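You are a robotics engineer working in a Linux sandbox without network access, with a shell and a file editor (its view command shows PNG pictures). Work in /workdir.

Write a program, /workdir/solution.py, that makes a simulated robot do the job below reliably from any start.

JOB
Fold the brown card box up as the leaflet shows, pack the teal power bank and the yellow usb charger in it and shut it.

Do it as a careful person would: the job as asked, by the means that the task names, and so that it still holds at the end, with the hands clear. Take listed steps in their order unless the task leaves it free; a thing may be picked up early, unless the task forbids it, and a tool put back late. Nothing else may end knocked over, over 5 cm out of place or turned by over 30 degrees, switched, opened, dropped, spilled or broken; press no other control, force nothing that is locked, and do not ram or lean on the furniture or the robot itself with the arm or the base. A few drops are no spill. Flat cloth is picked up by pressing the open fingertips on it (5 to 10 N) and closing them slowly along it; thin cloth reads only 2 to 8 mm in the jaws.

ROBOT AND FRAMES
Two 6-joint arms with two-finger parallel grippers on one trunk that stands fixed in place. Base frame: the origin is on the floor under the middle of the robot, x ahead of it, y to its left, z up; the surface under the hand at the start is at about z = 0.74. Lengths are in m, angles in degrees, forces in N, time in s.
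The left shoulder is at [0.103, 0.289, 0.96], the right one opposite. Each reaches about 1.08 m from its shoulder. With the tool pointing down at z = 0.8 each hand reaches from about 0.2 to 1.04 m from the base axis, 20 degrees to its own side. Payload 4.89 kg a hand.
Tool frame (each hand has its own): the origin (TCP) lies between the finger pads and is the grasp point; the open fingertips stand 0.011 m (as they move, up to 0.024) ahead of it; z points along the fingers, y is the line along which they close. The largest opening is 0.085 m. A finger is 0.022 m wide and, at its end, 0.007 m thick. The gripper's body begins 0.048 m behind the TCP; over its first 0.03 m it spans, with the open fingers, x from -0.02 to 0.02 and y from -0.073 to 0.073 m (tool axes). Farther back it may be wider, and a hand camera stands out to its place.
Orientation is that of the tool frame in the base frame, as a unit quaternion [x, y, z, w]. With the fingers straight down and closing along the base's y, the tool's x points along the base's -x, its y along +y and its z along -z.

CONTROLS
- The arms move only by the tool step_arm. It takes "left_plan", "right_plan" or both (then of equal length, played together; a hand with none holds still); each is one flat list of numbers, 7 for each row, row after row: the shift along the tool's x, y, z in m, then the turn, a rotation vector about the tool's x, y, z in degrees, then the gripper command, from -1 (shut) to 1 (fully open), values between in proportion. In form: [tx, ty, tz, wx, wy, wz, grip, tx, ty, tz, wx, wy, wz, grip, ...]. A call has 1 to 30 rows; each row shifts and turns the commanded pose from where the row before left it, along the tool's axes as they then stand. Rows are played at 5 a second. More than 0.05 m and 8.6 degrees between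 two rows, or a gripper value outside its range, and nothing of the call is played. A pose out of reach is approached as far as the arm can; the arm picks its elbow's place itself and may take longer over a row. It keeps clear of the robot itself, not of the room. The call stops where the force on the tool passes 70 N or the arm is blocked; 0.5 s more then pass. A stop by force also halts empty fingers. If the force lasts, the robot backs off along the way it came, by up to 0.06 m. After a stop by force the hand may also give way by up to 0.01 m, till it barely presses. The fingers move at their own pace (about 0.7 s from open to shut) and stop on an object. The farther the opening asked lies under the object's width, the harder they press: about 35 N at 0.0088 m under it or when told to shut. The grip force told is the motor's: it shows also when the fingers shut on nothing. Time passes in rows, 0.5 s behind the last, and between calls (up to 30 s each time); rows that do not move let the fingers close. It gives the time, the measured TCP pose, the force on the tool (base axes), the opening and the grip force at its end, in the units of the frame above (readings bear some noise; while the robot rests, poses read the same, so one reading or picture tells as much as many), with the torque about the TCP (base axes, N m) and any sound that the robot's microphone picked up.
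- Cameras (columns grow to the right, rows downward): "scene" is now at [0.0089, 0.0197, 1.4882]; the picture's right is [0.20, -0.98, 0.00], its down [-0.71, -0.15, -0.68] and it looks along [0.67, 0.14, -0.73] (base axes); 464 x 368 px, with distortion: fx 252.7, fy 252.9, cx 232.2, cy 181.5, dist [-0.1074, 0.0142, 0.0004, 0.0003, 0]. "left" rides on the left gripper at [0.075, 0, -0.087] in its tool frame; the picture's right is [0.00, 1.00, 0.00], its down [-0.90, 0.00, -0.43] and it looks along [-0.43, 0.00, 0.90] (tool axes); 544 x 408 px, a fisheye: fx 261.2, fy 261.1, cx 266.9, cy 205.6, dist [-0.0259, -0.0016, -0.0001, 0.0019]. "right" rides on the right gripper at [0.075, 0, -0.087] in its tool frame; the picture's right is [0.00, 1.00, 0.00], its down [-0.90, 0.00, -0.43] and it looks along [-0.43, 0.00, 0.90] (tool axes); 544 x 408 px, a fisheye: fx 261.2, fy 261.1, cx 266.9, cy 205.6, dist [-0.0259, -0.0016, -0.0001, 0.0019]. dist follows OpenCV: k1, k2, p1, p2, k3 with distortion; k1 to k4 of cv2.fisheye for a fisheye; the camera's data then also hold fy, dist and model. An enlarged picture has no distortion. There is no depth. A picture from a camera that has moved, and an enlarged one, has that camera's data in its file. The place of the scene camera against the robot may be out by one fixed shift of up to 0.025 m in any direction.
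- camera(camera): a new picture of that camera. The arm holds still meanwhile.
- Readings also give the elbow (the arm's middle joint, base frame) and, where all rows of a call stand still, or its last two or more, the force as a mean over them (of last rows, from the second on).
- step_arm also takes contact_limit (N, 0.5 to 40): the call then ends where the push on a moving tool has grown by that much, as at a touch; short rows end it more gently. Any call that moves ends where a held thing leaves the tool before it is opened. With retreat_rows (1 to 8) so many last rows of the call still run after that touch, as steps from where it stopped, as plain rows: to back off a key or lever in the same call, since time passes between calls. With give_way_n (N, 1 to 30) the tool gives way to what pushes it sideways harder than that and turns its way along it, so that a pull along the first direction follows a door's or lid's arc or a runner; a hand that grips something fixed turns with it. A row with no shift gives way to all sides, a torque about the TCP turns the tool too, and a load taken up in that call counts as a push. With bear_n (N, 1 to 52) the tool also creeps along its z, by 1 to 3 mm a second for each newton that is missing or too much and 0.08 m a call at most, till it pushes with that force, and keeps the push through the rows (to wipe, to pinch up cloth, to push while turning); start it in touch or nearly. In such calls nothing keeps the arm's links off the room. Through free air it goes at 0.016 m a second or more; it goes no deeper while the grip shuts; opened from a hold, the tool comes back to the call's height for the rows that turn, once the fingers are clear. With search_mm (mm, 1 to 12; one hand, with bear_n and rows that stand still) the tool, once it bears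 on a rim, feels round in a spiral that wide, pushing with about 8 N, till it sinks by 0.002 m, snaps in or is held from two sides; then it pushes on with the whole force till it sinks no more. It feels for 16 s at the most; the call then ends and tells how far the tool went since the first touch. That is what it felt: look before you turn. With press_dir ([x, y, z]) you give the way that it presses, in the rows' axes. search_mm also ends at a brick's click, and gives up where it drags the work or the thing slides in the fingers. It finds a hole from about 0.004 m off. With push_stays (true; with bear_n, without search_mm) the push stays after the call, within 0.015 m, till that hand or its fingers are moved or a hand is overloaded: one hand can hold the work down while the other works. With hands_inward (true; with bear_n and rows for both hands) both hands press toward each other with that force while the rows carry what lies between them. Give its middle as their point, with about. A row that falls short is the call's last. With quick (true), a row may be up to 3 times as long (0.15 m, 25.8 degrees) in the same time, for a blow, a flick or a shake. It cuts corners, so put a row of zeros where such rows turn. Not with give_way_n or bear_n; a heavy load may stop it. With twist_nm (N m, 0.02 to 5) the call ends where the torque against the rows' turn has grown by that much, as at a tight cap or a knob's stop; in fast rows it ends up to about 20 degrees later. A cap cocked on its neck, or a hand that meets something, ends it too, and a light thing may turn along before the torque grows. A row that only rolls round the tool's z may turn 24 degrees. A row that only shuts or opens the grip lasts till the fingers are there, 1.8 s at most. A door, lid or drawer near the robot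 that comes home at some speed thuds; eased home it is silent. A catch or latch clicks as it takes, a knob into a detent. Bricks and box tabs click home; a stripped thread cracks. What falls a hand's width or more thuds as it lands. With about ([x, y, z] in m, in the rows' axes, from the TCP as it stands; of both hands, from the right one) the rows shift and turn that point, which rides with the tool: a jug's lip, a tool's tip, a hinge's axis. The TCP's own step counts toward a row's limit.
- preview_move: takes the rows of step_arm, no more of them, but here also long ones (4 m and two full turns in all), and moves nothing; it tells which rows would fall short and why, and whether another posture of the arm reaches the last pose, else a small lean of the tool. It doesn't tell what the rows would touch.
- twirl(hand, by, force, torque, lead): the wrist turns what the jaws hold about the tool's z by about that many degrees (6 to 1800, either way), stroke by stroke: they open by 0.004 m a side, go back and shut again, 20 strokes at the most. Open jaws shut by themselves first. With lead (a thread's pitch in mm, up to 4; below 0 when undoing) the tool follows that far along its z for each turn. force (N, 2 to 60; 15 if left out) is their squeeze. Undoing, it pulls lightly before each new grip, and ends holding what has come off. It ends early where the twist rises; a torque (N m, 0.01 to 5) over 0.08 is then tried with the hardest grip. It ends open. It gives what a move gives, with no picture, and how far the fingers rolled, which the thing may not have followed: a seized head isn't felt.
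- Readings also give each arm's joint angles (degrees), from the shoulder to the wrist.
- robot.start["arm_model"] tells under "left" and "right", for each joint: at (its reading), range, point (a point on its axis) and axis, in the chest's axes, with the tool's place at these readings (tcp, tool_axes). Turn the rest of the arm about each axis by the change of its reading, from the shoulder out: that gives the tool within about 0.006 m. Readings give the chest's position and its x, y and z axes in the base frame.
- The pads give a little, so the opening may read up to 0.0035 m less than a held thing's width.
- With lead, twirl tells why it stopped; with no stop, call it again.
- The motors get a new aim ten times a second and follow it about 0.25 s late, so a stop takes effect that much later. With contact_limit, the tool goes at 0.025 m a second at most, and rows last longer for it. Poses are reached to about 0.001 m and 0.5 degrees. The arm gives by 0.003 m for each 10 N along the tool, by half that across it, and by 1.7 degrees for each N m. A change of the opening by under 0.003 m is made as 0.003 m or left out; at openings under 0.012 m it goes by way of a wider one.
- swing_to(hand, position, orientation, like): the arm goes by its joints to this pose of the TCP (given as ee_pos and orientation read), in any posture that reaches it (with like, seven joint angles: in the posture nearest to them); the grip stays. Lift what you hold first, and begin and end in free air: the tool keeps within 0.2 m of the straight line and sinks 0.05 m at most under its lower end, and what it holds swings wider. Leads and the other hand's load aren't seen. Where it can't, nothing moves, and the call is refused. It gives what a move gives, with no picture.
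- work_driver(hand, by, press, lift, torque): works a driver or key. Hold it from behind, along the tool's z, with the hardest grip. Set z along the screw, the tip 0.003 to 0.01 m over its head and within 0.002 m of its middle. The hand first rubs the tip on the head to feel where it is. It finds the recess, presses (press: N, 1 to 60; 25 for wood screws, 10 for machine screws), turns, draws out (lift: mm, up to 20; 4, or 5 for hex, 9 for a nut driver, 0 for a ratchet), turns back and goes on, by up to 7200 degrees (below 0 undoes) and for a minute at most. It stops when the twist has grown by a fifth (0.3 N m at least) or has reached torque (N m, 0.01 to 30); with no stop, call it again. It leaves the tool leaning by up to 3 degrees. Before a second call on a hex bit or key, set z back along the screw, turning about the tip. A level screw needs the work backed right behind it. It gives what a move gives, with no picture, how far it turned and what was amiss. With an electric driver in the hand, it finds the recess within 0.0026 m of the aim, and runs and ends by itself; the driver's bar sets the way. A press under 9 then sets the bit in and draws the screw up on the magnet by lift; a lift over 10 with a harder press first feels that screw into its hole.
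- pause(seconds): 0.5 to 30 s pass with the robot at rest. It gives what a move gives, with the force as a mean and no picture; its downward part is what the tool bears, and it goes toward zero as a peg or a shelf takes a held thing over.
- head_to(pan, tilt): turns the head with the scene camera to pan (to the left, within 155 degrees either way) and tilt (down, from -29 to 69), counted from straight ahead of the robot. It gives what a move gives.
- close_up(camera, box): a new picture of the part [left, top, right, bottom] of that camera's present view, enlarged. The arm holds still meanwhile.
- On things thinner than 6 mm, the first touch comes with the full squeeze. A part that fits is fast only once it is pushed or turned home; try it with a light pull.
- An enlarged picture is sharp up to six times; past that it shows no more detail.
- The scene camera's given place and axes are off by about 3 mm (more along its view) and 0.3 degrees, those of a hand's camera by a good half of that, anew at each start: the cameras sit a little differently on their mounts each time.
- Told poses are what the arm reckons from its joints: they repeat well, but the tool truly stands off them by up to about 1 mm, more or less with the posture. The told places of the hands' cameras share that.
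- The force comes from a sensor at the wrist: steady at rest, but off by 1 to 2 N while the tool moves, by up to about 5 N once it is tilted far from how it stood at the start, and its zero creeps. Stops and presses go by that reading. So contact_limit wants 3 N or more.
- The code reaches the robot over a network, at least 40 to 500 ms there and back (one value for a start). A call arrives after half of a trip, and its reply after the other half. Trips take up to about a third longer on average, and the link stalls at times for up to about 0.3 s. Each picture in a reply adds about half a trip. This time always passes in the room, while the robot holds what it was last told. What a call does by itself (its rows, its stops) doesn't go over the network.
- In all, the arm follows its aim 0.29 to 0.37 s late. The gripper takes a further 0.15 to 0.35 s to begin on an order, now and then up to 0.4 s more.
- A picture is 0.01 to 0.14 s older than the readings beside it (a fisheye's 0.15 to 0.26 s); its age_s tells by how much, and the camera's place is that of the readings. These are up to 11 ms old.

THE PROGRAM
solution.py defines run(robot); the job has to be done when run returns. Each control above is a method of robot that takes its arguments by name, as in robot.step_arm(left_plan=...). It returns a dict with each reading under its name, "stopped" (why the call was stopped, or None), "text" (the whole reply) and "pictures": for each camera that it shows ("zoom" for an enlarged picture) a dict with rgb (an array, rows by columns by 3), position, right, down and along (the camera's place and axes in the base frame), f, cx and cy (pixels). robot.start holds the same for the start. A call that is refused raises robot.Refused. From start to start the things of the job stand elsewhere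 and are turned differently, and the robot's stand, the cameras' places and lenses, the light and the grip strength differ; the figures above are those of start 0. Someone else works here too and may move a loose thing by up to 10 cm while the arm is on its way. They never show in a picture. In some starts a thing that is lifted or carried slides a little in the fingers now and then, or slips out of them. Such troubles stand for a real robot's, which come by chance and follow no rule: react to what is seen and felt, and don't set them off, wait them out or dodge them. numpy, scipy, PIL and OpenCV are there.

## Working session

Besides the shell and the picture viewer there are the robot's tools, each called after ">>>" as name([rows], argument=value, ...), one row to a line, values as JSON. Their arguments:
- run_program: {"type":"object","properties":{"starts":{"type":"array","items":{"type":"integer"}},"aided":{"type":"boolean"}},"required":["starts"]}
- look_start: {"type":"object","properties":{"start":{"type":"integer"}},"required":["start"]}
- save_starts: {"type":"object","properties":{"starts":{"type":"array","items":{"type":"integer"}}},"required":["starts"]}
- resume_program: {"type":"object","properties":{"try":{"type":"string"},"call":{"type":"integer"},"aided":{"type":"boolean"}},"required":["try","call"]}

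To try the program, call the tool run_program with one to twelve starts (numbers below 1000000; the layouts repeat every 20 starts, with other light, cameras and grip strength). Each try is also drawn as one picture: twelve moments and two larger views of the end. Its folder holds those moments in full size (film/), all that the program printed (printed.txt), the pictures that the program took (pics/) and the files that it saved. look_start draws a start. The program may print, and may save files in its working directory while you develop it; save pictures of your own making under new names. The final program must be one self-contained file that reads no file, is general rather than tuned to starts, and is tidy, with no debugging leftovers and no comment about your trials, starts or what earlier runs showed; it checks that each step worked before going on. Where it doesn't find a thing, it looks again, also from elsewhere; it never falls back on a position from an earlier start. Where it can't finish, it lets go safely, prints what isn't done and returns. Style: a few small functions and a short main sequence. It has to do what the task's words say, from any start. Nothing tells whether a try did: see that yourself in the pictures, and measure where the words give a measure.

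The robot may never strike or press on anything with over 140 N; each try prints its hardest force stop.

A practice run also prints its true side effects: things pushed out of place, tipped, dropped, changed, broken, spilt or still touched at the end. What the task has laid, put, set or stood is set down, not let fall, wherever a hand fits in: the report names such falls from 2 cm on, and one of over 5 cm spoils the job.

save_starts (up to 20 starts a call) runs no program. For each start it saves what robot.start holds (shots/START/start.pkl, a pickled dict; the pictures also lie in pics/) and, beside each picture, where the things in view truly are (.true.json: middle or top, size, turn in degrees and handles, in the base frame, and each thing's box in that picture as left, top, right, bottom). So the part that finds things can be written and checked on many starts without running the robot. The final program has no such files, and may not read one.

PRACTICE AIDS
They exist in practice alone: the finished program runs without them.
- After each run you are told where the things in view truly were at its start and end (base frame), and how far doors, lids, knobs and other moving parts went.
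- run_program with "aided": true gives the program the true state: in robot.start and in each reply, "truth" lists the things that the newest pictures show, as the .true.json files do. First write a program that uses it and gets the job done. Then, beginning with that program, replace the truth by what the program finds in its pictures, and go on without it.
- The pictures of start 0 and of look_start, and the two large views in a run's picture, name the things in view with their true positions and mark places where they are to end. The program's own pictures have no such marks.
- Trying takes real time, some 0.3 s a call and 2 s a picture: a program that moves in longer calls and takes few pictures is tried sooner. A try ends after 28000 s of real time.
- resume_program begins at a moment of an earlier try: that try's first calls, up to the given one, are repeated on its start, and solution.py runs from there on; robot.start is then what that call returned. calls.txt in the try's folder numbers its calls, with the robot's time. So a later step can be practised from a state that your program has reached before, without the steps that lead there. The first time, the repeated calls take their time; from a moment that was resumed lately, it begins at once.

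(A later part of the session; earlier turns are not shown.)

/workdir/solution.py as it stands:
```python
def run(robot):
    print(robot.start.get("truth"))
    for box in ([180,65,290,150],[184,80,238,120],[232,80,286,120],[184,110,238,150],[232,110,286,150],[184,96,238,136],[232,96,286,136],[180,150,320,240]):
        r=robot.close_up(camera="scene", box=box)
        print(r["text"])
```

>>> run_program(starts=[3], aided=true)

```text
start 3: the program ran to its end; ended at 1 s after 8 calls; force stops 0; side effects: none; picture: runs/002_start3/film.png
truly, at the start (base frame, m): brown card box middle [0.491, 0.021, 0.741], turned -167.0 degrees; teal power bank middle [0.649, 0.286, 0.751], turned 117.0 degrees; brown card box inside top [0.491, 0.02, 0.743], turned -167.0 degrees; yellow usb charger middle [0.51, -0.295, 0.751], turned -13.0 degrees; brown card box lid flap middle [0.548, -0.217, 0.741], turned to 0.0 degrees (shut 90.0, open 0.0); brown card box left lid wing middle [0.636, -0.12, 0.741], turned to 0.0 degrees (shut 90.0, open 0.0); brown card box left front ear middle [0.586, 0.136, 0.741], turned to -0.0 degrees (shut 90.0, open 0.0); brown card box lid middle [0.53, -0.142, 0.741], turned to -0.0 degrees (shut 90.0, open 0.0); brown card box inner wall middle [0.459, 0.156, 0.741], turned to 0.0 degrees (shut 90.0, open 0.0); brown card box wall top middle [0.465, 0.131, 0.741], turned to -0.0 degrees (shut 90.0, open 0.0); brown card box front wall middle [0.471, 0.106, 0.741], turned to -0.0 degrees (shut 90.0, open 0.0); brown card box left back ear middle [0.626, -0.035, 0.741], turned to 0.0 degrees (shut 90.0, open 0.0); brown card box left side middle [0.607, 0.049, 0.741], turned to 0.0 degrees (shut 90.0, open 0.0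); brown card box right lid wing middle [0.425, -0.17, 0.741], turned to 0.0 degrees (shut 90.0, open 0.0); brown card box back wall middle [0.511, -0.063, 0.741], turned to -0.0 degrees (shut 90.0, open 0.0); leaflet middle [0.833, 0.036, 0.873], turned -88.0 degrees
truly, at the end (base frame, m): brown card box middle [0.491, 0.021, 0.741], turned -167.0 degrees; teal power bank middle [0.649, 0.286, 0.751], turned 117.0 degrees; brown card box inside top [0.491, 0.02, 0.743], turned -167.0 degrees; yellow usb charger middle [0.51, -0.295, 0.751], turned -13.0 degrees; brown card box lid flap middle [0.548, -0.217, 0.741], turned to 0.0 degrees (shut 90.0, open 0.0); brown card box left lid wing middle [0.636, -0.12, 0.741], turned to 0.0 degrees (shut 90.0, open 0.0); brown card box left front ear middle [0.586, 0.136, 0.741], turned to -0.0 degrees (shut 90.0, open 0.0); brown card box lid middle [0.53, -0.142, 0.741], turned to -0.0 degrees (shut 90.0, open 0.0); brown card box inner wall middle [0.459, 0.156, 0.741], turned to 0.0 degrees (shut 90.0, open 0.0); brown card box wall top middle [0.465, 0.131, 0.741], turned to -0.0 degrees (shut 90.0, open 0.0); brown card box front wall middle [0.471, 0.106, 0.741], turned to -0.0 degrees (shut 90.0, open 0.0); brown card box left back ear middle [0.626, -0.035, 0.741], turned to 0.0 degrees (shut 90.0, open 0.0); brown card box left side middle [0.607, 0.049, 0.741], turned to 0.0 degrees (shut 90.0, open 0.0); brown card box right lid wing middle [0.425, -0.17, 0.741], turned to 0.0 degrees (shut 90.0, open 0.0); brown card box back wall middle [0.511, -0.063, 0.741], turned to -0.0 degrees (shut 90.0, open 0.0); leaflet middle [0.833, 0.036, 0.873], turned -88.0 degrees
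truly, parts that move: brown card box lid flap turns from 90 (shut) to 0 (open) degrees: 0 at the start, 0 to 0 on the way, 0 at the end; brown card box left lid wing turns from 90 (shut) to 0 (open) degrees: 0 at the start, 0 to 0 on the way, 0 at the end; brown card box left front ear turns from 90 (shut) to 0 (open) degrees: -0 at the start, -0 to -0 on the way, -0 at the end; brown card box lid turns from 90 (shut) to 0 (open) degrees: -0 at the start, -0 to -0 on the way, -0 at the end; brown card box inner wall turns from 90 (shut) to 0 (open) degrees: 0 at the start, 0 to 0 on the way, 0 at the end; brown card box wall top turns from 90 (shut) to 0 (open) degrees: -0 at the start, -0 to -0 on the way, -0 at the end; brown card box front wall turns from 90 (shut) to 0 (open) degrees: -0 at the start, -0 to -0 on the way, -0 at the end; brown card box left back ear turns from 90 (shut) to 0 (open) degrees: 0 at the start, 0 to 0 on the way, 0 at the end
les': [[0.65, -0.127, 0.741]], 'moves': 'turns', 'axis': [0.23, -0.97, 0.0], 'pivot': [0.619, -0.121, 0.741], 'now': 0.0, 'shut_open': [90.0, 0.0]}, {'name': 'brown card box left front ear', 'centre': [0.586, 0.136, 0.741], 'handles': [[0.572, 0.155, 0.741]], 'moves': 'turns', 'axis': [0.97, 0.23, 0.0], 'pivot': [0.593, 0.108, 0.741], 'now': -0.0, 'shut_open': [90.0, 0.0]}, {'name': 'brown card box lid', 'centre': [0.53, -0.142, 0.741], 'moves': 'turns', 'axis': [-0.97, -0.23, 0.0], 'pivot': [0.516, -0.085, 0.741], 'now': -0.0, 'shut_open': [90.0, 0.0]}, {'name': 'brown card box inner wall', 'centre': [0.459, 0.156, 0.741], 'handles': [[0.456, 0.17, 0.741]], 'moves': 'turns', 'axis': [0.97, 0.23, 0.0], 'pivot': [0.464, 0.134, 0.741], 'now': 0.0, 'shut_open': [90.0, 0.0]}, {'name': 'brown card box wall top', 'centre':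 [0.465, 0.131, 0.741], 'moves': 'turns', 'axis': [0.97, 0.23, 0.0], 'pivot': [0.466, 0.128, 0.741], 'now': -0.0, 'shut_open': [90.0, 0.0]}, {'name': 'brown card box front wall', 'centre': [0.471, 0.106, 0.741], 'moves': 'turns', 'axis': [0.97, 0.23, 0.0], 'pivot': [0.476, 0.084, 0.741], 'now': -0.0, 'shut_open': [90.0, 0.0]}, {'name': 'brown card box left back ear', 'centre': [0.626, -0.035, 0.741], 'handles': [[0.622, -0.055, 0.741]], 'moves': 'turns', 'axis': [-0.97, -0.23, 0.0], 'pivot': [0.621, -0.01, 0.741], 'now': 0.0, 'shut_open': [90.0, 0.0]}, {'name': 'brown card box left side', 'centre': [0.607, 0.049, 0.741], 'moves': 'turns', 'axis': [0.23, -0.97, 0.0], 'pivot': [0.585, 0.044, 0.741], 'now': 0.0, 'shut_open': [90.0, 0.0]}, {'name': 'brown card box right lid wing', 'centre': [0.425, -0.17, 0.741], 'handles': [[0.415, -0.183, 0.741]], 'moves': 'turns', 'axis': [-0.23, 0.97, 0.0], 'pivot': [0.44, -0.164, 0.741], 'now': 0.0, 'shut_open': [90.0, 0.0]}, {'name': 'brown card box back wall', 'centre': [0.511, -0.063, 0.741], 'moves': 'turns', 'axis': [-0.97, -0.23, 0.0], 'pivot': [0.506, -0.041, 0.741], 'now': -0.0, 'shut_open': [90.0, 0.0]}, {'name': 'leaflet', 'centre': [0.833, 0.036, 0.873], 'size': [0.42, 0.193, 0.265], 'yaw': -88.0, 'tilt': 0, 'foot_top_z': [0.74, 1.005]}]
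4.07 times; it has an f, cx and cy of its own
8.37 times; it has an f, cx and cy of its own
8.35 times; it has an f, cx and cy of its own
8.47 times; it has an f, cx and cy of its own
8.46 times; it has an f, cx and cy of its own
8.41 times; it has an f, cx and cy of its own
8.41 times; it has an f, cx and cy of its own
3.25 times; it has an f, cx and cy of its own
```

```bash
cd /workdir; ls -R runs/; cat runs/002_start3/calls.txt; python3 -c "
from PIL import Image
import glob
fs=sorted(glob.glob('runs/002_start3/pics/*zoom*.png'))
print(fs)
for f in fs: print(Image.open(f).size)
"
```

```text
runs/:
002_start3

runs/002_start3:
calls.txt
film
film.png
pics
printed.txt
solution.py

runs/002_start3/film:
00_0s.png
01_0s.png
02_0s.png
03_0s.png
04_0s.png
05_0s.png
06_1s.png
07_1s.png
08_1s.png
09_1s.png
10_1s.png
11_1s.png

runs/002_start3/pics:
000_left.json
000_left.png
000_right.json
000_right.png
000_scene.json
000_scene.png
001_zoom.json
001_zoom.png
002_zoom.json
002_zoom.png
003_zoom.json
003_zoom.png
004_zoom.json
004_zoom.png
005_zoom.json
005_zoom.png
006_zoom.json
006_zoom.png
007_zoom.json
007_zoom.png
008_zoom.json
008_zoom.png
1 0.1 s close_up
2 0.1 s close_up
3 0.2 s close_up
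4 0.3 s close_up
5 0.4 s close_up
6 0.5 s close_up
7 0.5 s close_up
8 0.6 s close_up
['runs/002_start3/pics/001_zoom.png', 'runs/002_start3/pics/002_zoom.png', 'runs/002_start3/pics/003_zoom.png', 'runs/002_start3/pics/004_zoom.png', 'runs/002_start3/pics/005_zoom.png', 'runs/002_start3/pics/006_zoom.png', 'runs/002_start3/pics/007_zoom.png', 'runs/002_start3/pics/008_zoom.png']
(464, 374)
(464, 374)
(464, 374)
(464, 374)
(464, 374)
(464, 374)
(464, 374)
(464, 374)
```

```bash
cd /workdir; python3 -c "
from PIL import Image
im=Image.new('RGB',(464*2*2,374*2*2))
for j,k in enumerate([2,3,4,5]):
    im.paste(Image.open(f'runs/002_start3/pics/00{k}_zoom.png').resize((928,748),Image.LANCZOS),(928*(j%2),748*(j//2)))
im.save('pics/leaf.png')
Image.open(f'runs/002_start3/pics/001_zoom.png').resize((928*3//2,748*3//2),Image.LANCZOS).save('pics/leaf1.png')
"
```

```text
(no output)
```

View /workdir/pics/leaf1.png

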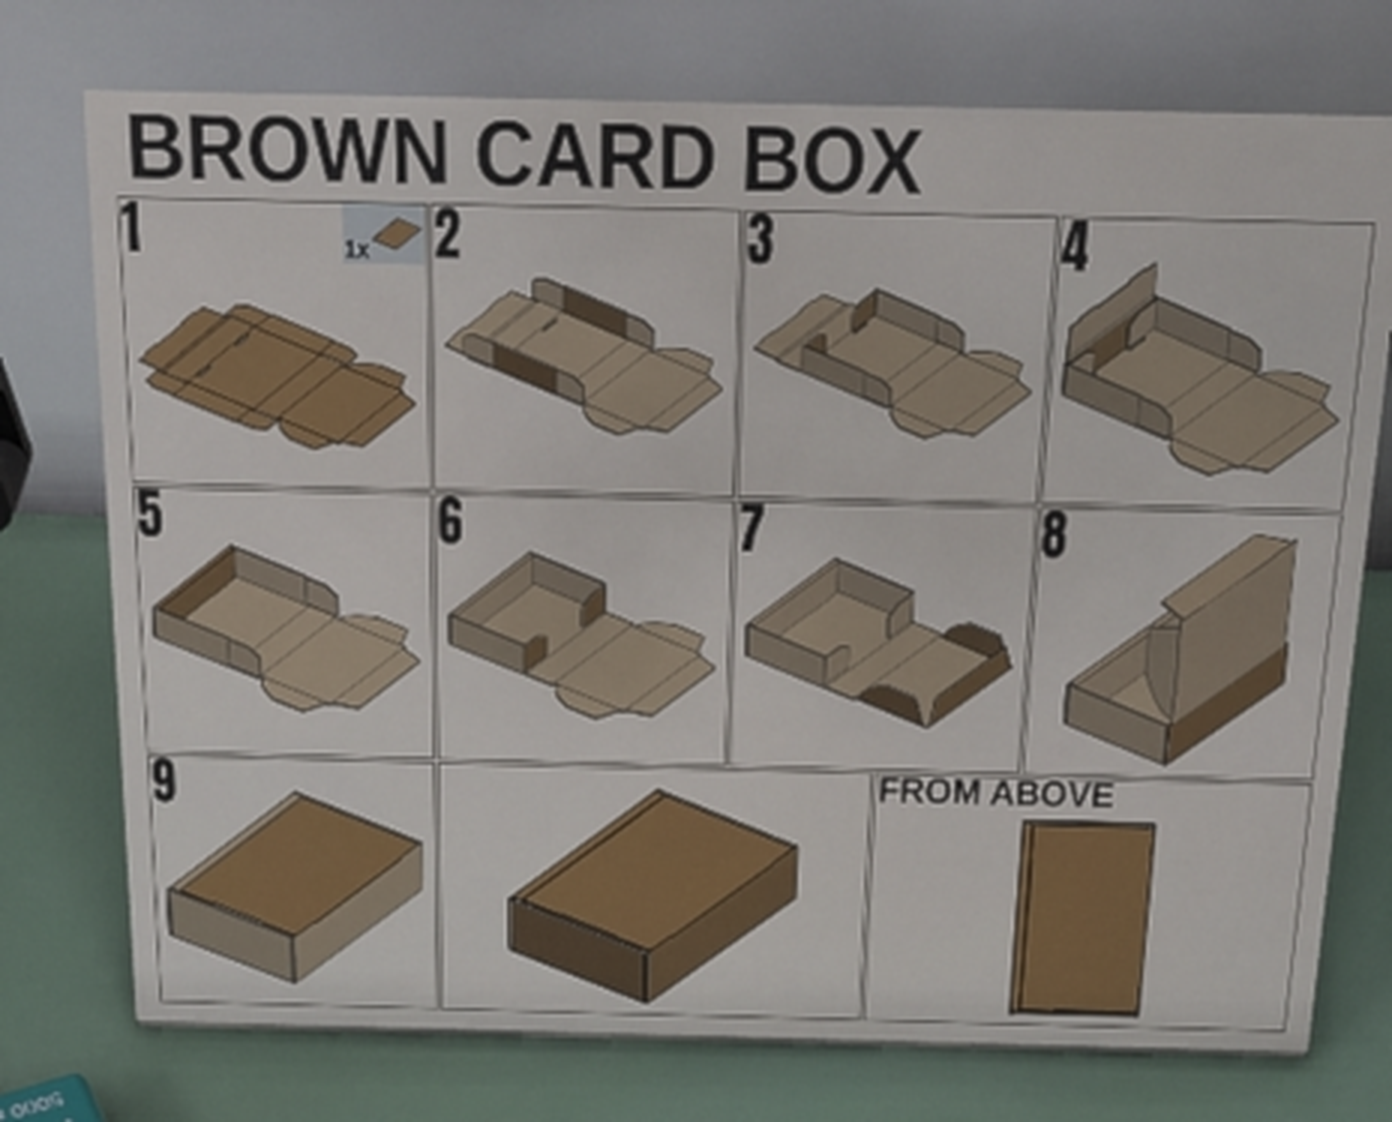

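View /workdir/pics/leaf.png

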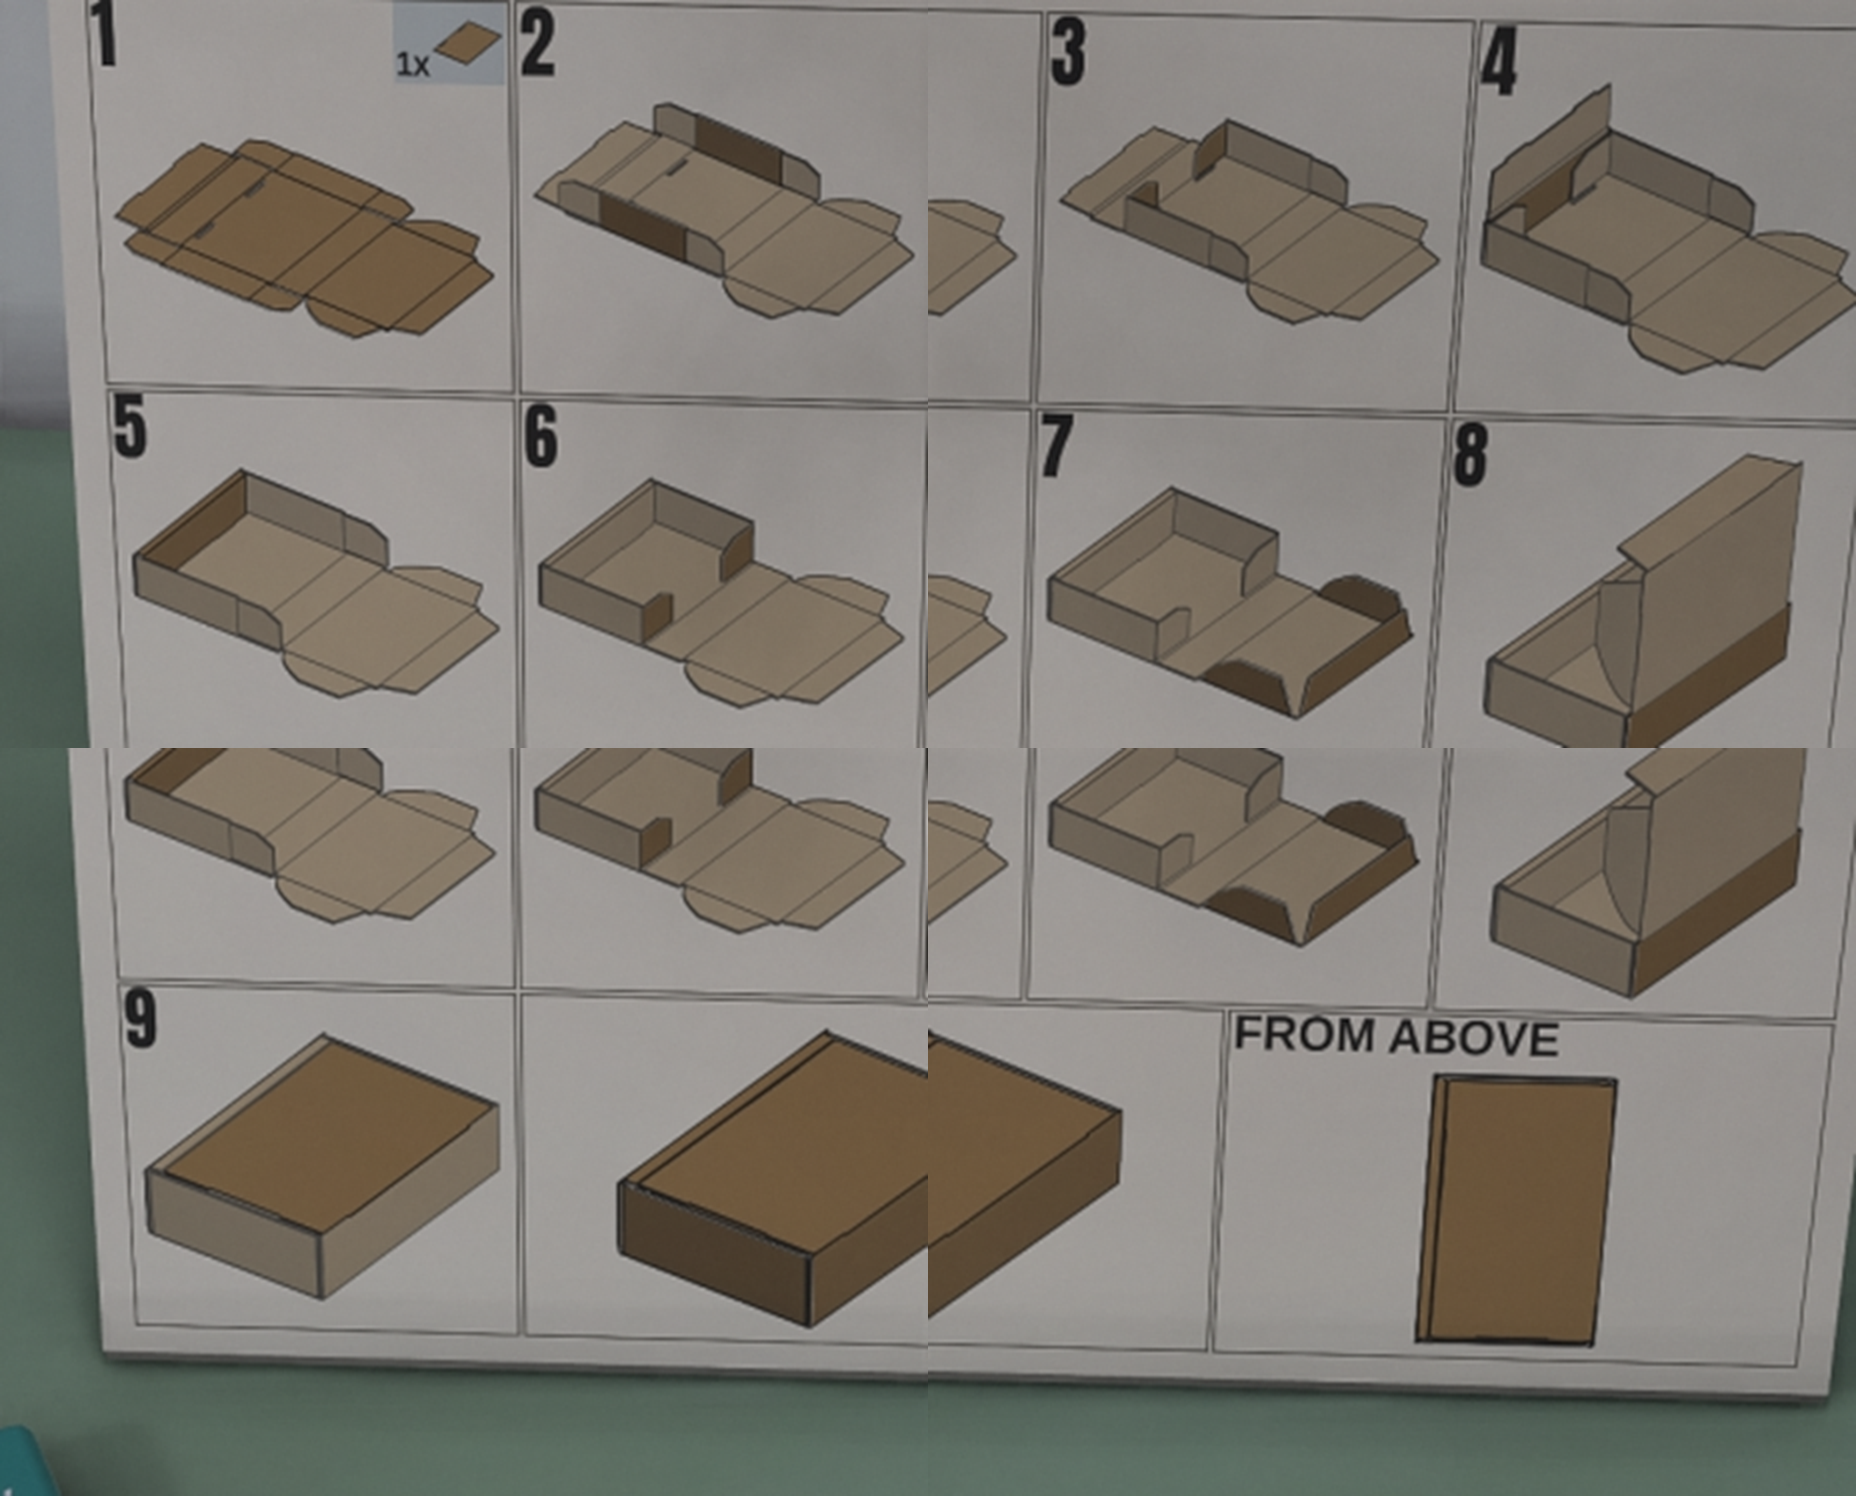

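View /workdir/runs/002_start3/film.png

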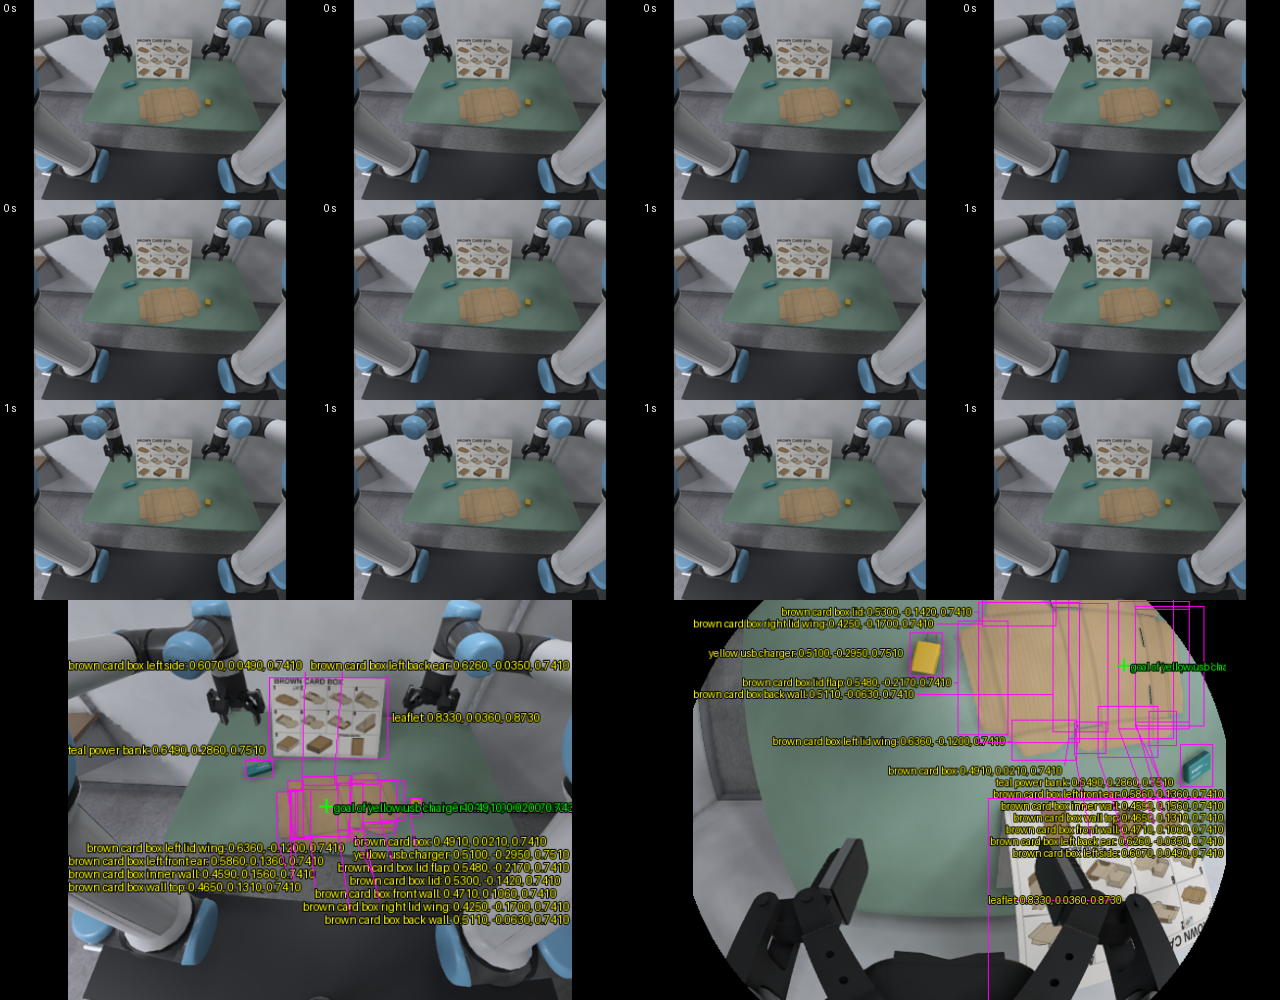

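```bash
cd /workdir
cat > geo.py <<'E'
import json,numpy as np,collections
acc=collections.defaultdict(list)
for i in range(20):
    T={}
    for c in ['scene','left','right']:
        for t in json.load(open(f'shots/{i}/pics/000_{c}.true.json'))['things']: T[t['name']]=t
    b=T['brown card box']; c=np.array(b['centre'])
    v=np.array(T['brown card box lid flap']['pivot'])-np.array(T['brown card box inner wall']['pivot'])
    a=np.arctan2(v[1],v[0])-np.pi/2
    R=np.array([[np.cos(a),-np.sin(a),0],[np.sin(a),np.cos(a),0],[0,0,1]])
    for n,t in T.items():
        if 'moves' in t:
            acc[n].append(np.r_[R.T@(np.array(t['centre'])-c),R.T@(np.array(t['pivot'])-c),R.T@np.array(t['axis'])/1000,R.T@(np.array(t.get('handles',[c])[0])-c)]*1000)
    if 'leaflet' in T: print(T['leaflet'])
np.set_printoptions(precision=1,suppress=True,linewidth=200)
for n,v in sorted(acc.items()): print(n[15:].ljust(18),len(v),np.mean(v,0)[[0,1,3,4,6,7,9,10]],np.std(v,0).max().round(1))
E
python3 geo.py
```

```text
{'name': 'leaflet', 'centre': [0.833, 0.036, 0.873], 'size': [0.42, 0.193, 0.265], 'yaw': -88.0, 'tilt': 0, 'foot_top_z': [0.74, 1.005], 'box': [301, 200, 554, 411]}
{'name': 'leaflet', 'centre': [0.85, -0.102, 0.873], 'size': [0.42, 0.193, 0.265], 'yaw': -86.0, 'tilt': 0, 'foot_top_z': [0.74, 1.005], 'box': [168, 233, 481, 439]}
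{'name': 'leaflet', 'centre': [0.871, -0.022, 0.873], 'size': [0.42, 0.193, 0.265], 'yaw': -76.0, 'tilt': 0, 'foot_top_z': [0.74, 1.005], 'box': [355, 210, 554, 447]}Traceback (most recent call last):
  File "/workdir/geo.py", line 8, in <module>
    v=np.array(T['brown card box lid flap']['pivot'])-np.array(T['brown card box inner wall']['pivot'])
                                                               ~^^^^^^^^^^^^^^^^^^^^^^^^^^^^^
KeyError: 'brown card box inner wall'
```

```bash
cd /workdir; sed -i "s/    b=T\['brown card box'\]/    if 'brown card box inner wall' not in T or 'brown card box lid flap' not in T: continue\n    b=T['brown card box']/" geo.py; python3 geo.py
cat > devcv.py <<'E'
import numpy as np,cv2,json
from PIL import Image
def load(path):
    p=json.load(open(path[:-4]+'.json')); p['rgb']=np.array(Image.open(path).convert('RGB')); return p
def project(p,P):
    d=np.asarray(P,float)-np.array(p['position'])
    x,y,z=d@np.array(p['right']),d@np.array(p['down']),d@np.array(p['along'])
    k=p.get('dist'); m=p.get('model')
    if m=='fisheye':
        r=np.hypot(x,y)+1e-12; t=np.arctan2(r,z); t2=t*t
        s=t*(1+t2*(k[0]+t2*(k[1]+t2*(k[2]+t2*k[3]))))/r; u,v=x*s,y*s
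    else:
        u,v=x/z,y/z
        if m=='radial':
            r2=u*u+v*v; s=1+r2*(k[0]+r2*(k[1]+r2*k[4]))
            u,v=u*s+2*k[2]*u*v+k[3]*(r2+2*u*u), v*s+k[2]*(r2+2*v*v)+2*k[3]*u*v
    return np.stack([p['cx']+p['f']*u,p['cy']+p.get('fy',p['f'])*v],-1)
def rect(p,c,a,xs,ys,z):
    X,Y=np.meshgrid(xs,ys); ca,sa=np.cos(a),np.sin(a)
    P=np.stack([c[0]+ca*X-sa*Y,c[1]+sa*X+ca*Y,np.full_like(X,z)],-1)
    uv=project(p,P).astype(np.float32)
    return cv2.remap(p['rgb'],uv[...,0],uv[...,1],cv2.INTER_CUBIC)
E
python3 -c "
from devcv import *
import pickle
# table edges per start, from scene picture
ims=[]
for i in range(20):
    p=load(f'shots/{i}/pics/000_scene.png')
    im=rect(p,[0,0],0,np.arange(-0.8,0.8,0.004),np.arange(-0.8,0.8,0.004),0.74) 
    xs=np.arange(1.2,0.2,-0.004); ys=np.arange(0.8,-0.8,-0.004)
    Y,X=np.meshgrid(ys,xs); uv=project(p,np.stack([X,Y,np.full_like(X,.74)],-1)).astype(np.float32)
    im=cv2.remap(p['rgb'],uv[...,0],uv[...,1],cv2.INTER_LINEAR)
    for x in (0.3,0.4,0.5,0.6,0.7,0.8): cv2.line(im,(0,int((1.2-x)/.004)),(12,int((1.2-x)/.004)),(255,0,0))
    cv2.line(im,(200,235),(200,250),(255,0,0))
    cv2.putText(im,str(i),(20,20),0,0.6,(255,255,0),2)
    ims.append(im)
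Image.fromarray(np.vstack([np.hstack(ims[k*4:k*4+4]) for k in range(5)])).save('pics/top.png')
"
```

```text
{'name': 'leaflet', 'centre': [0.833, 0.036, 0.873], 'size': [0.42, 0.193, 0.265], 'yaw': -88.0, 'tilt': 0, 'foot_top_z': [0.74, 1.005], 'box': [301, 200, 554, 411]}
{'name': 'leaflet', 'centre': [0.85, -0.102, 0.873], 'size': [0.42, 0.193, 0.265], 'yaw': -86.0, 'tilt': 0, 'foot_top_z': [0.74, 1.005], 'box': [168, 233, 481, 439]}
{'name': 'leaflet', 'centre': [0.871, -0.022, 0.873], 'size': [0.42, 0.193, 0.265], 'yaw': -76.0, 'tilt': 0, 'foot_top_z': [0.74, 1.005], 'box': [355, 210, 554, 447]}
back wall          17 [-0.1 86.8 -0.1 64.1  1.   0.   0.   0. ] 0.4
front wall         18 [  0.1 -86.9   0.  -64.2  -1.   -0.    0.    0. ] 0.5
inner wall         18 [  -0.1 -138.1    0.  -116.    -1.    -0.    -0.  -152.4] 0.5
left back ear      12 [-118.8   85.9 -119.9   60.7    1.    -0.  -109.8  104.9] 0.5
left front ear     14 [-118.9  -89.4 -119.8  -60.7   -1.     0.  -109.8 -111.5] 0.5
left lid wing      16 [-108.5  171.   -92.   168.3    0.     1.  -121.   181.1] 0.5
left side          9 [-119.1    0.   -96.6   -0.1   -0.     1.     0.     0. ] 0.5
lid                18 [ -0.  168.2  -0.1 109.1   1.    0.    0.    0. ] 0.5
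lid flap           18 [ -0.  245.2   0.  227.1   1.    0.    0.  256.1] 0.5
right back ear     16 [118.9  86.2 119.6  60.7   1.    0.  114.7 105.2] 0.5
right front ear    14 [ 118.9  -89.2  119.6  -60.7   -1.    -0.   114.7 -111.5] 0.5
right lid wing     16 [108.7 171.   92.  168.4   0.   -1.  120.8 181.3] 0.5
right side         9 [119.2  -0.   96.4   0.1   0.   -1.    0.    0. ] 0.4
wall top           18 [  -0.  -112.8    0.  -109.1   -1.    -0.     0.     0. ] 0.5
```

View /workdir/pics/top.png

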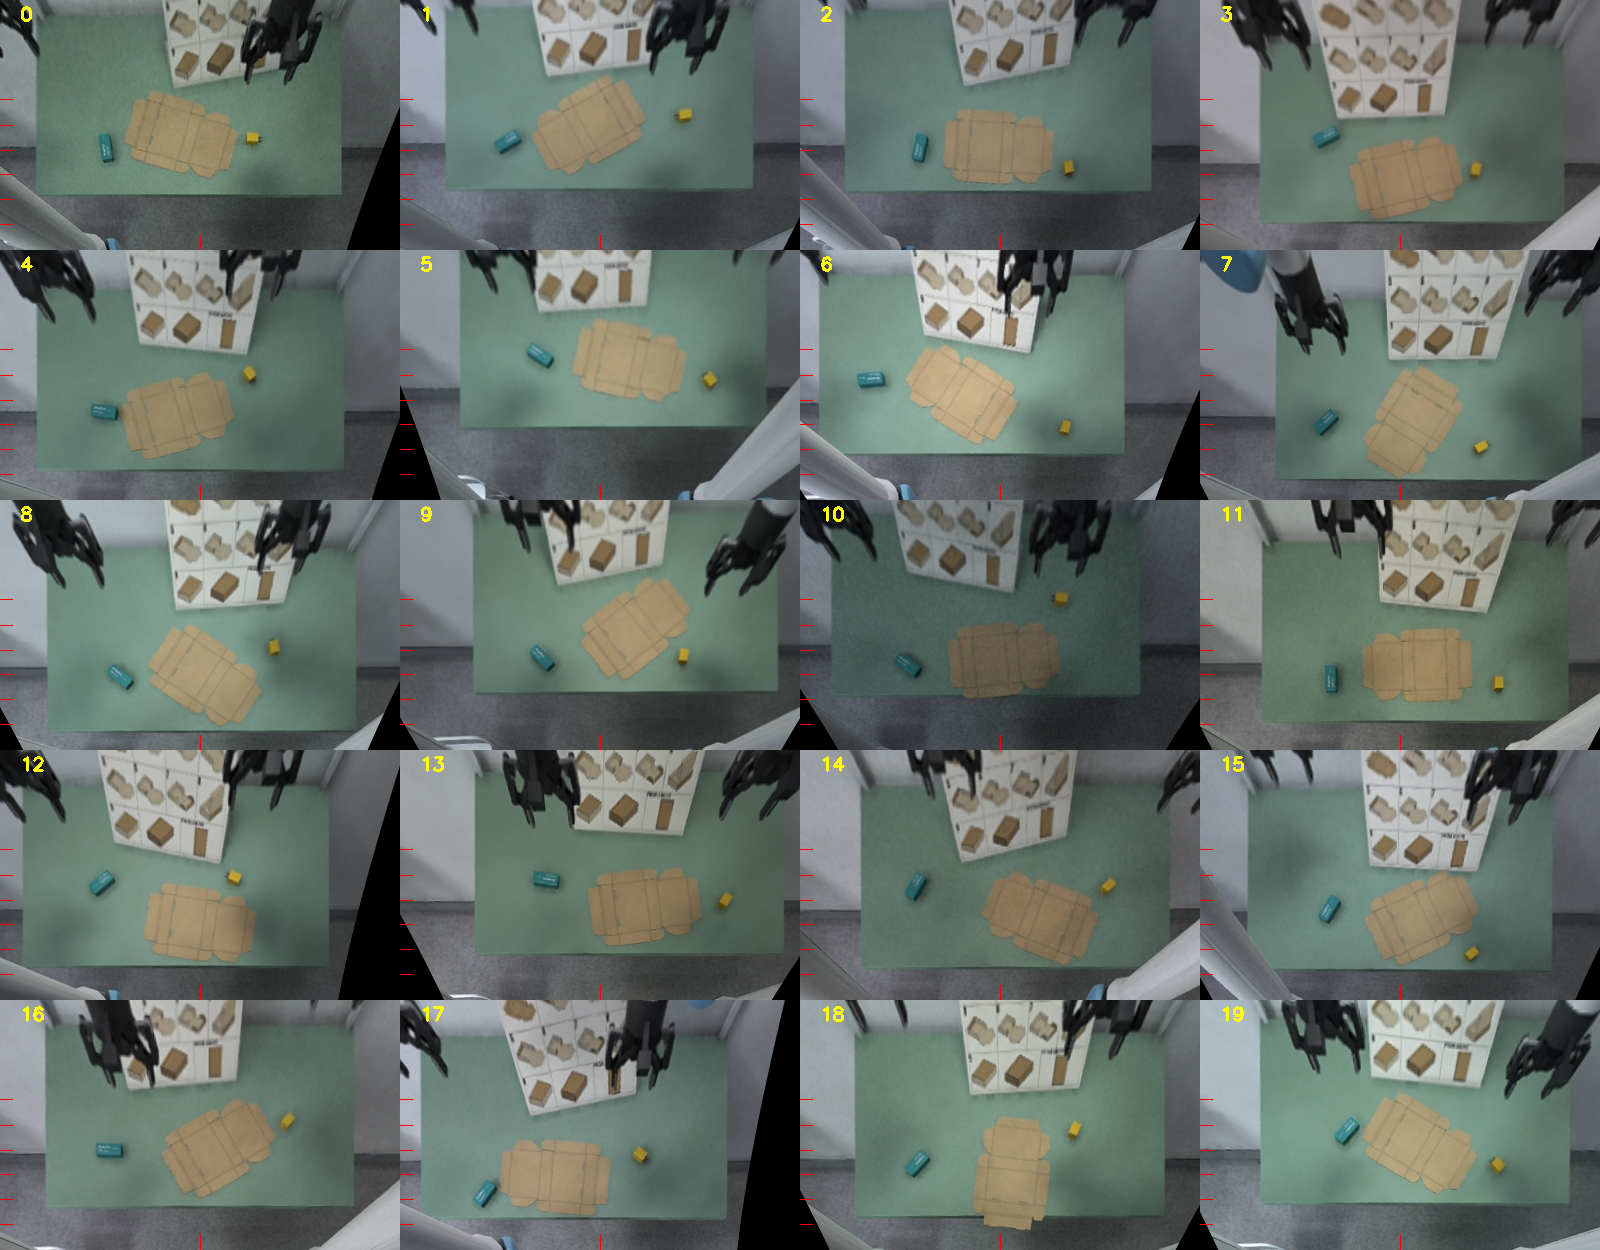

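```bash
cd /workdir
cat > lib.py <<'E'
import numpy as np, cv2
from scipy.spatial.transform import Rotation as Rot, Slerp
np.set_printoptions(precision=4, suppress=True, linewidth=200)
HANDS=("left","right")
def unit(v):
    v=np.asarray(v,float); return v/np.linalg.norm(v)
def rot(axis,deg): return Rot.from_rotvec(unit(axis)*np.radians(deg)).as_matrix()
def frame(z,y):
    z=unit(z); y=unit(np.asarray(y,float)-z*np.dot(y,z)); return np.column_stack([np.cross(y,z),y,z])
def grip_of(w): return float(np.clip(2*w/0.085-1,-1,1))
class Rig:
    def __init__(s,robot):
        s.robot=robot; s.cmd={}; s.w={}; s.things={}; s.n=0
        s.take(robot.start)
        for h in HANDS: s.sync(h); s.w[h]=s.last[h+"_grip_width"]
    def take(s,r):
        s.last=r
        if "left_ee_pos" in r: s.read=r
        for t in r.get("truth") or []: s.things[t["name"].replace("brown card box ","")]=t
        return r
    def call(s,name,**k):
        s.n+=1
        return s.take(getattr(s.robot,name)(**k))
    def pose(s,h): return np.array(s.read[h+"_ee_pos"]),Rot.from_quat(s.read[h+"_orientation"]).as_matrix()
    def force(s,h): return np.array(s.read[h+"_wrist_force"])
    def sync(s,h): s.cmd[h]=s.pose(h)
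    def play(s,paths,**opt):
        """paths: hand -> list of (p,R,w), one a row"""
        n=max(len(v) for v in paths.values())
        for i in range(0,n,30):
            args={}
            for h,path in paths.items():
                path=list(path)+[path[-1]]*(n-len(path))
                p0,R0=s.cmd[h]; rows=[]
                for p,R,w in path[i:i+30]:
                    rows+=list(R0.T@(p-p0))+list(Rot.from_matrix(R0.T@R).as_rotvec(degrees=True))+[grip_of(w)]
                    p0,R0=p,R
                args[h+"_plan"]=[round(float(x),6) for x in rows]; s.cmd[h]=(p0,R0); s.w[h]=w
            r=s.call("step_arm",**args,**opt)
            if r["stopped"]:
                print("  stopped:",r["stopped"])
                for h in paths: s.sync(h)
                break
        return r
    def line(s,h,goals,v=0.04,a=8):
        p0,R0=s.cmd[h]; w0=s.w[h]; out=[]
        for g in goals:
            p,R,w=(list(g)+[None]*3)[:3]
            p=p0 if p is None else np.asarray(p,float); R=R0 if R is None else R; w=w0 if w is None else w
            rv=Rot.from_matrix(R0.T@R).as_rotvec()
            n=int(max(1,np.ceil(np.linalg.norm(p-p0)/v),np.ceil(np.degrees(np.linalg.norm(rv))/a)))
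            out+=[(p0+(p-p0)*k/n,R0@Rot.from_rotvec(rv*k/n).as_matrix(),w) for k in range(1,n+1)]
            p0,R0,w0=p,R,w
        return out
    def go(s,h,*goals,v=0.04,a=8,**opt): return s.play({h:s.line(h,goals,v,a)},**opt)
    def both(s,l,r,v=0.04,a=8,**opt): return s.play({"left":s.line("left",l,v,a),"right":s.line("right",r,v,a)},**opt)
    def box(s):
        T=s.things; b=T["brown card box"]; a=np.radians(b["yaw"])
        if "lid flap" in T and "front wall" in T and abs(T["back wall"]["now"])<5:
            v=np.array(T["lid flap"]["pivot"])-np.array(T["front wall"]["pivot"]); a=np.arctan2(v[1],v[0])-np.pi/2
        return np.array([*b["centre"][:2],0.74]),rot([0,0,1],np.degrees(a))
    def show(s,tag="",cam="scene"):
        if cam: s.call("camera",camera=cam)
        T={t["name"].replace("brown card box ",""):t for t in s.last.get("truth") or []}
        b=T.get("brown card box",{})
        print(f"[{s.n}] {tag}: box",b.get("centre"),b.get("yaw"),b.get("tilt"),"|"," ".join(f"{''.join(w[0] for w in k.split())}={t['now']:.0f}" for k,t in sorted(T.items()) if "now" in t and abs(t["now"])>0.6))
E
cat > mk <<'E'
#!/bin/bash
cat lib.py "$@" > solution.py; python3 -m py_compile solution.py
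E
chmod +x mk
cat > e1.py <<'E'
def run(robot):
    g=Rig(robot); c,B=g.box()
    D=frame([0,0,-1],[0,1,0])
    Rl=D@rot([0,1,0],25.5)
    r=g.both([([0.5,0.35,1.0],D,0)],[(c+B@[0,0.055,0]+[0,0,0.30]-Rl@[0.075,0,-0.087],Rl)])
    print(r["text"]); print(r.keys(), r["pictures"].keys())
    r=g.call("camera",camera="right"); print(r["text"],r.keys())
    for b in ([40,60,290,250],[250,60,500,250],[40,170,290,360],[250,170,500,360]): g.call("close_up",camera="right",box=b)
    g.go("right",([0.5,-0.25,0.95],D,0))
    for nm,xy in (("table",c+B@[0,-0.2,0]),("card",c+B@[0,0,0])):
        g.go("left",(xy+[0,0,0.08],D,0),(xy+[0,0,0.035],D,0))
        print(g.cmd["left"][0],g.pose("left")[0])
        r=g.go("left",(xy+[0,0,0.015],D,0),v=0.001,contact_limit=4)
        print(nm,r["text"])
        p=g.pose("left")[0]
        g.go("left",(p+[0,0,0.005],D,0)); print(g.cmd["left"][0],g.pose("left")[0],g.force("left"))
        for k in range(9):
            g.go("left",(p+[0,0,0.003-0.001*k],D,0)); print(g.cmd["left"][0],g.pose("left")[0],g.force("left"))
        g.go("left",(xy+[0,0,0.08],D,0)); print(g.cmd["left"][0],g.pose("left")[0],g.force("left"))
    # look at the left fingers with the right camera
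    Rr=frame([0,1,-0.5],[1,0,0]); 
    if Rr[2,0]<0: Rr=frame([0,1,-0.5],[-1,0,0])
    g.go("left",([0.55,0.08,0.9],D,0))
    g.go("right",([0.55,-0.02,0.83],Rr,0.085))
    g.call("camera",camera="right")
    g.go("left",([0.55,0.08,0.9],D@rot([0,0,1],90),0))
    g.call("camera",camera="right")
    g.go("left",(None,None,0.03),(None,),(None,))
    g.call("camera",camera="right")
    g.call("camera",camera="left")
E
./mk e1.py
```

```text
(no output)
```

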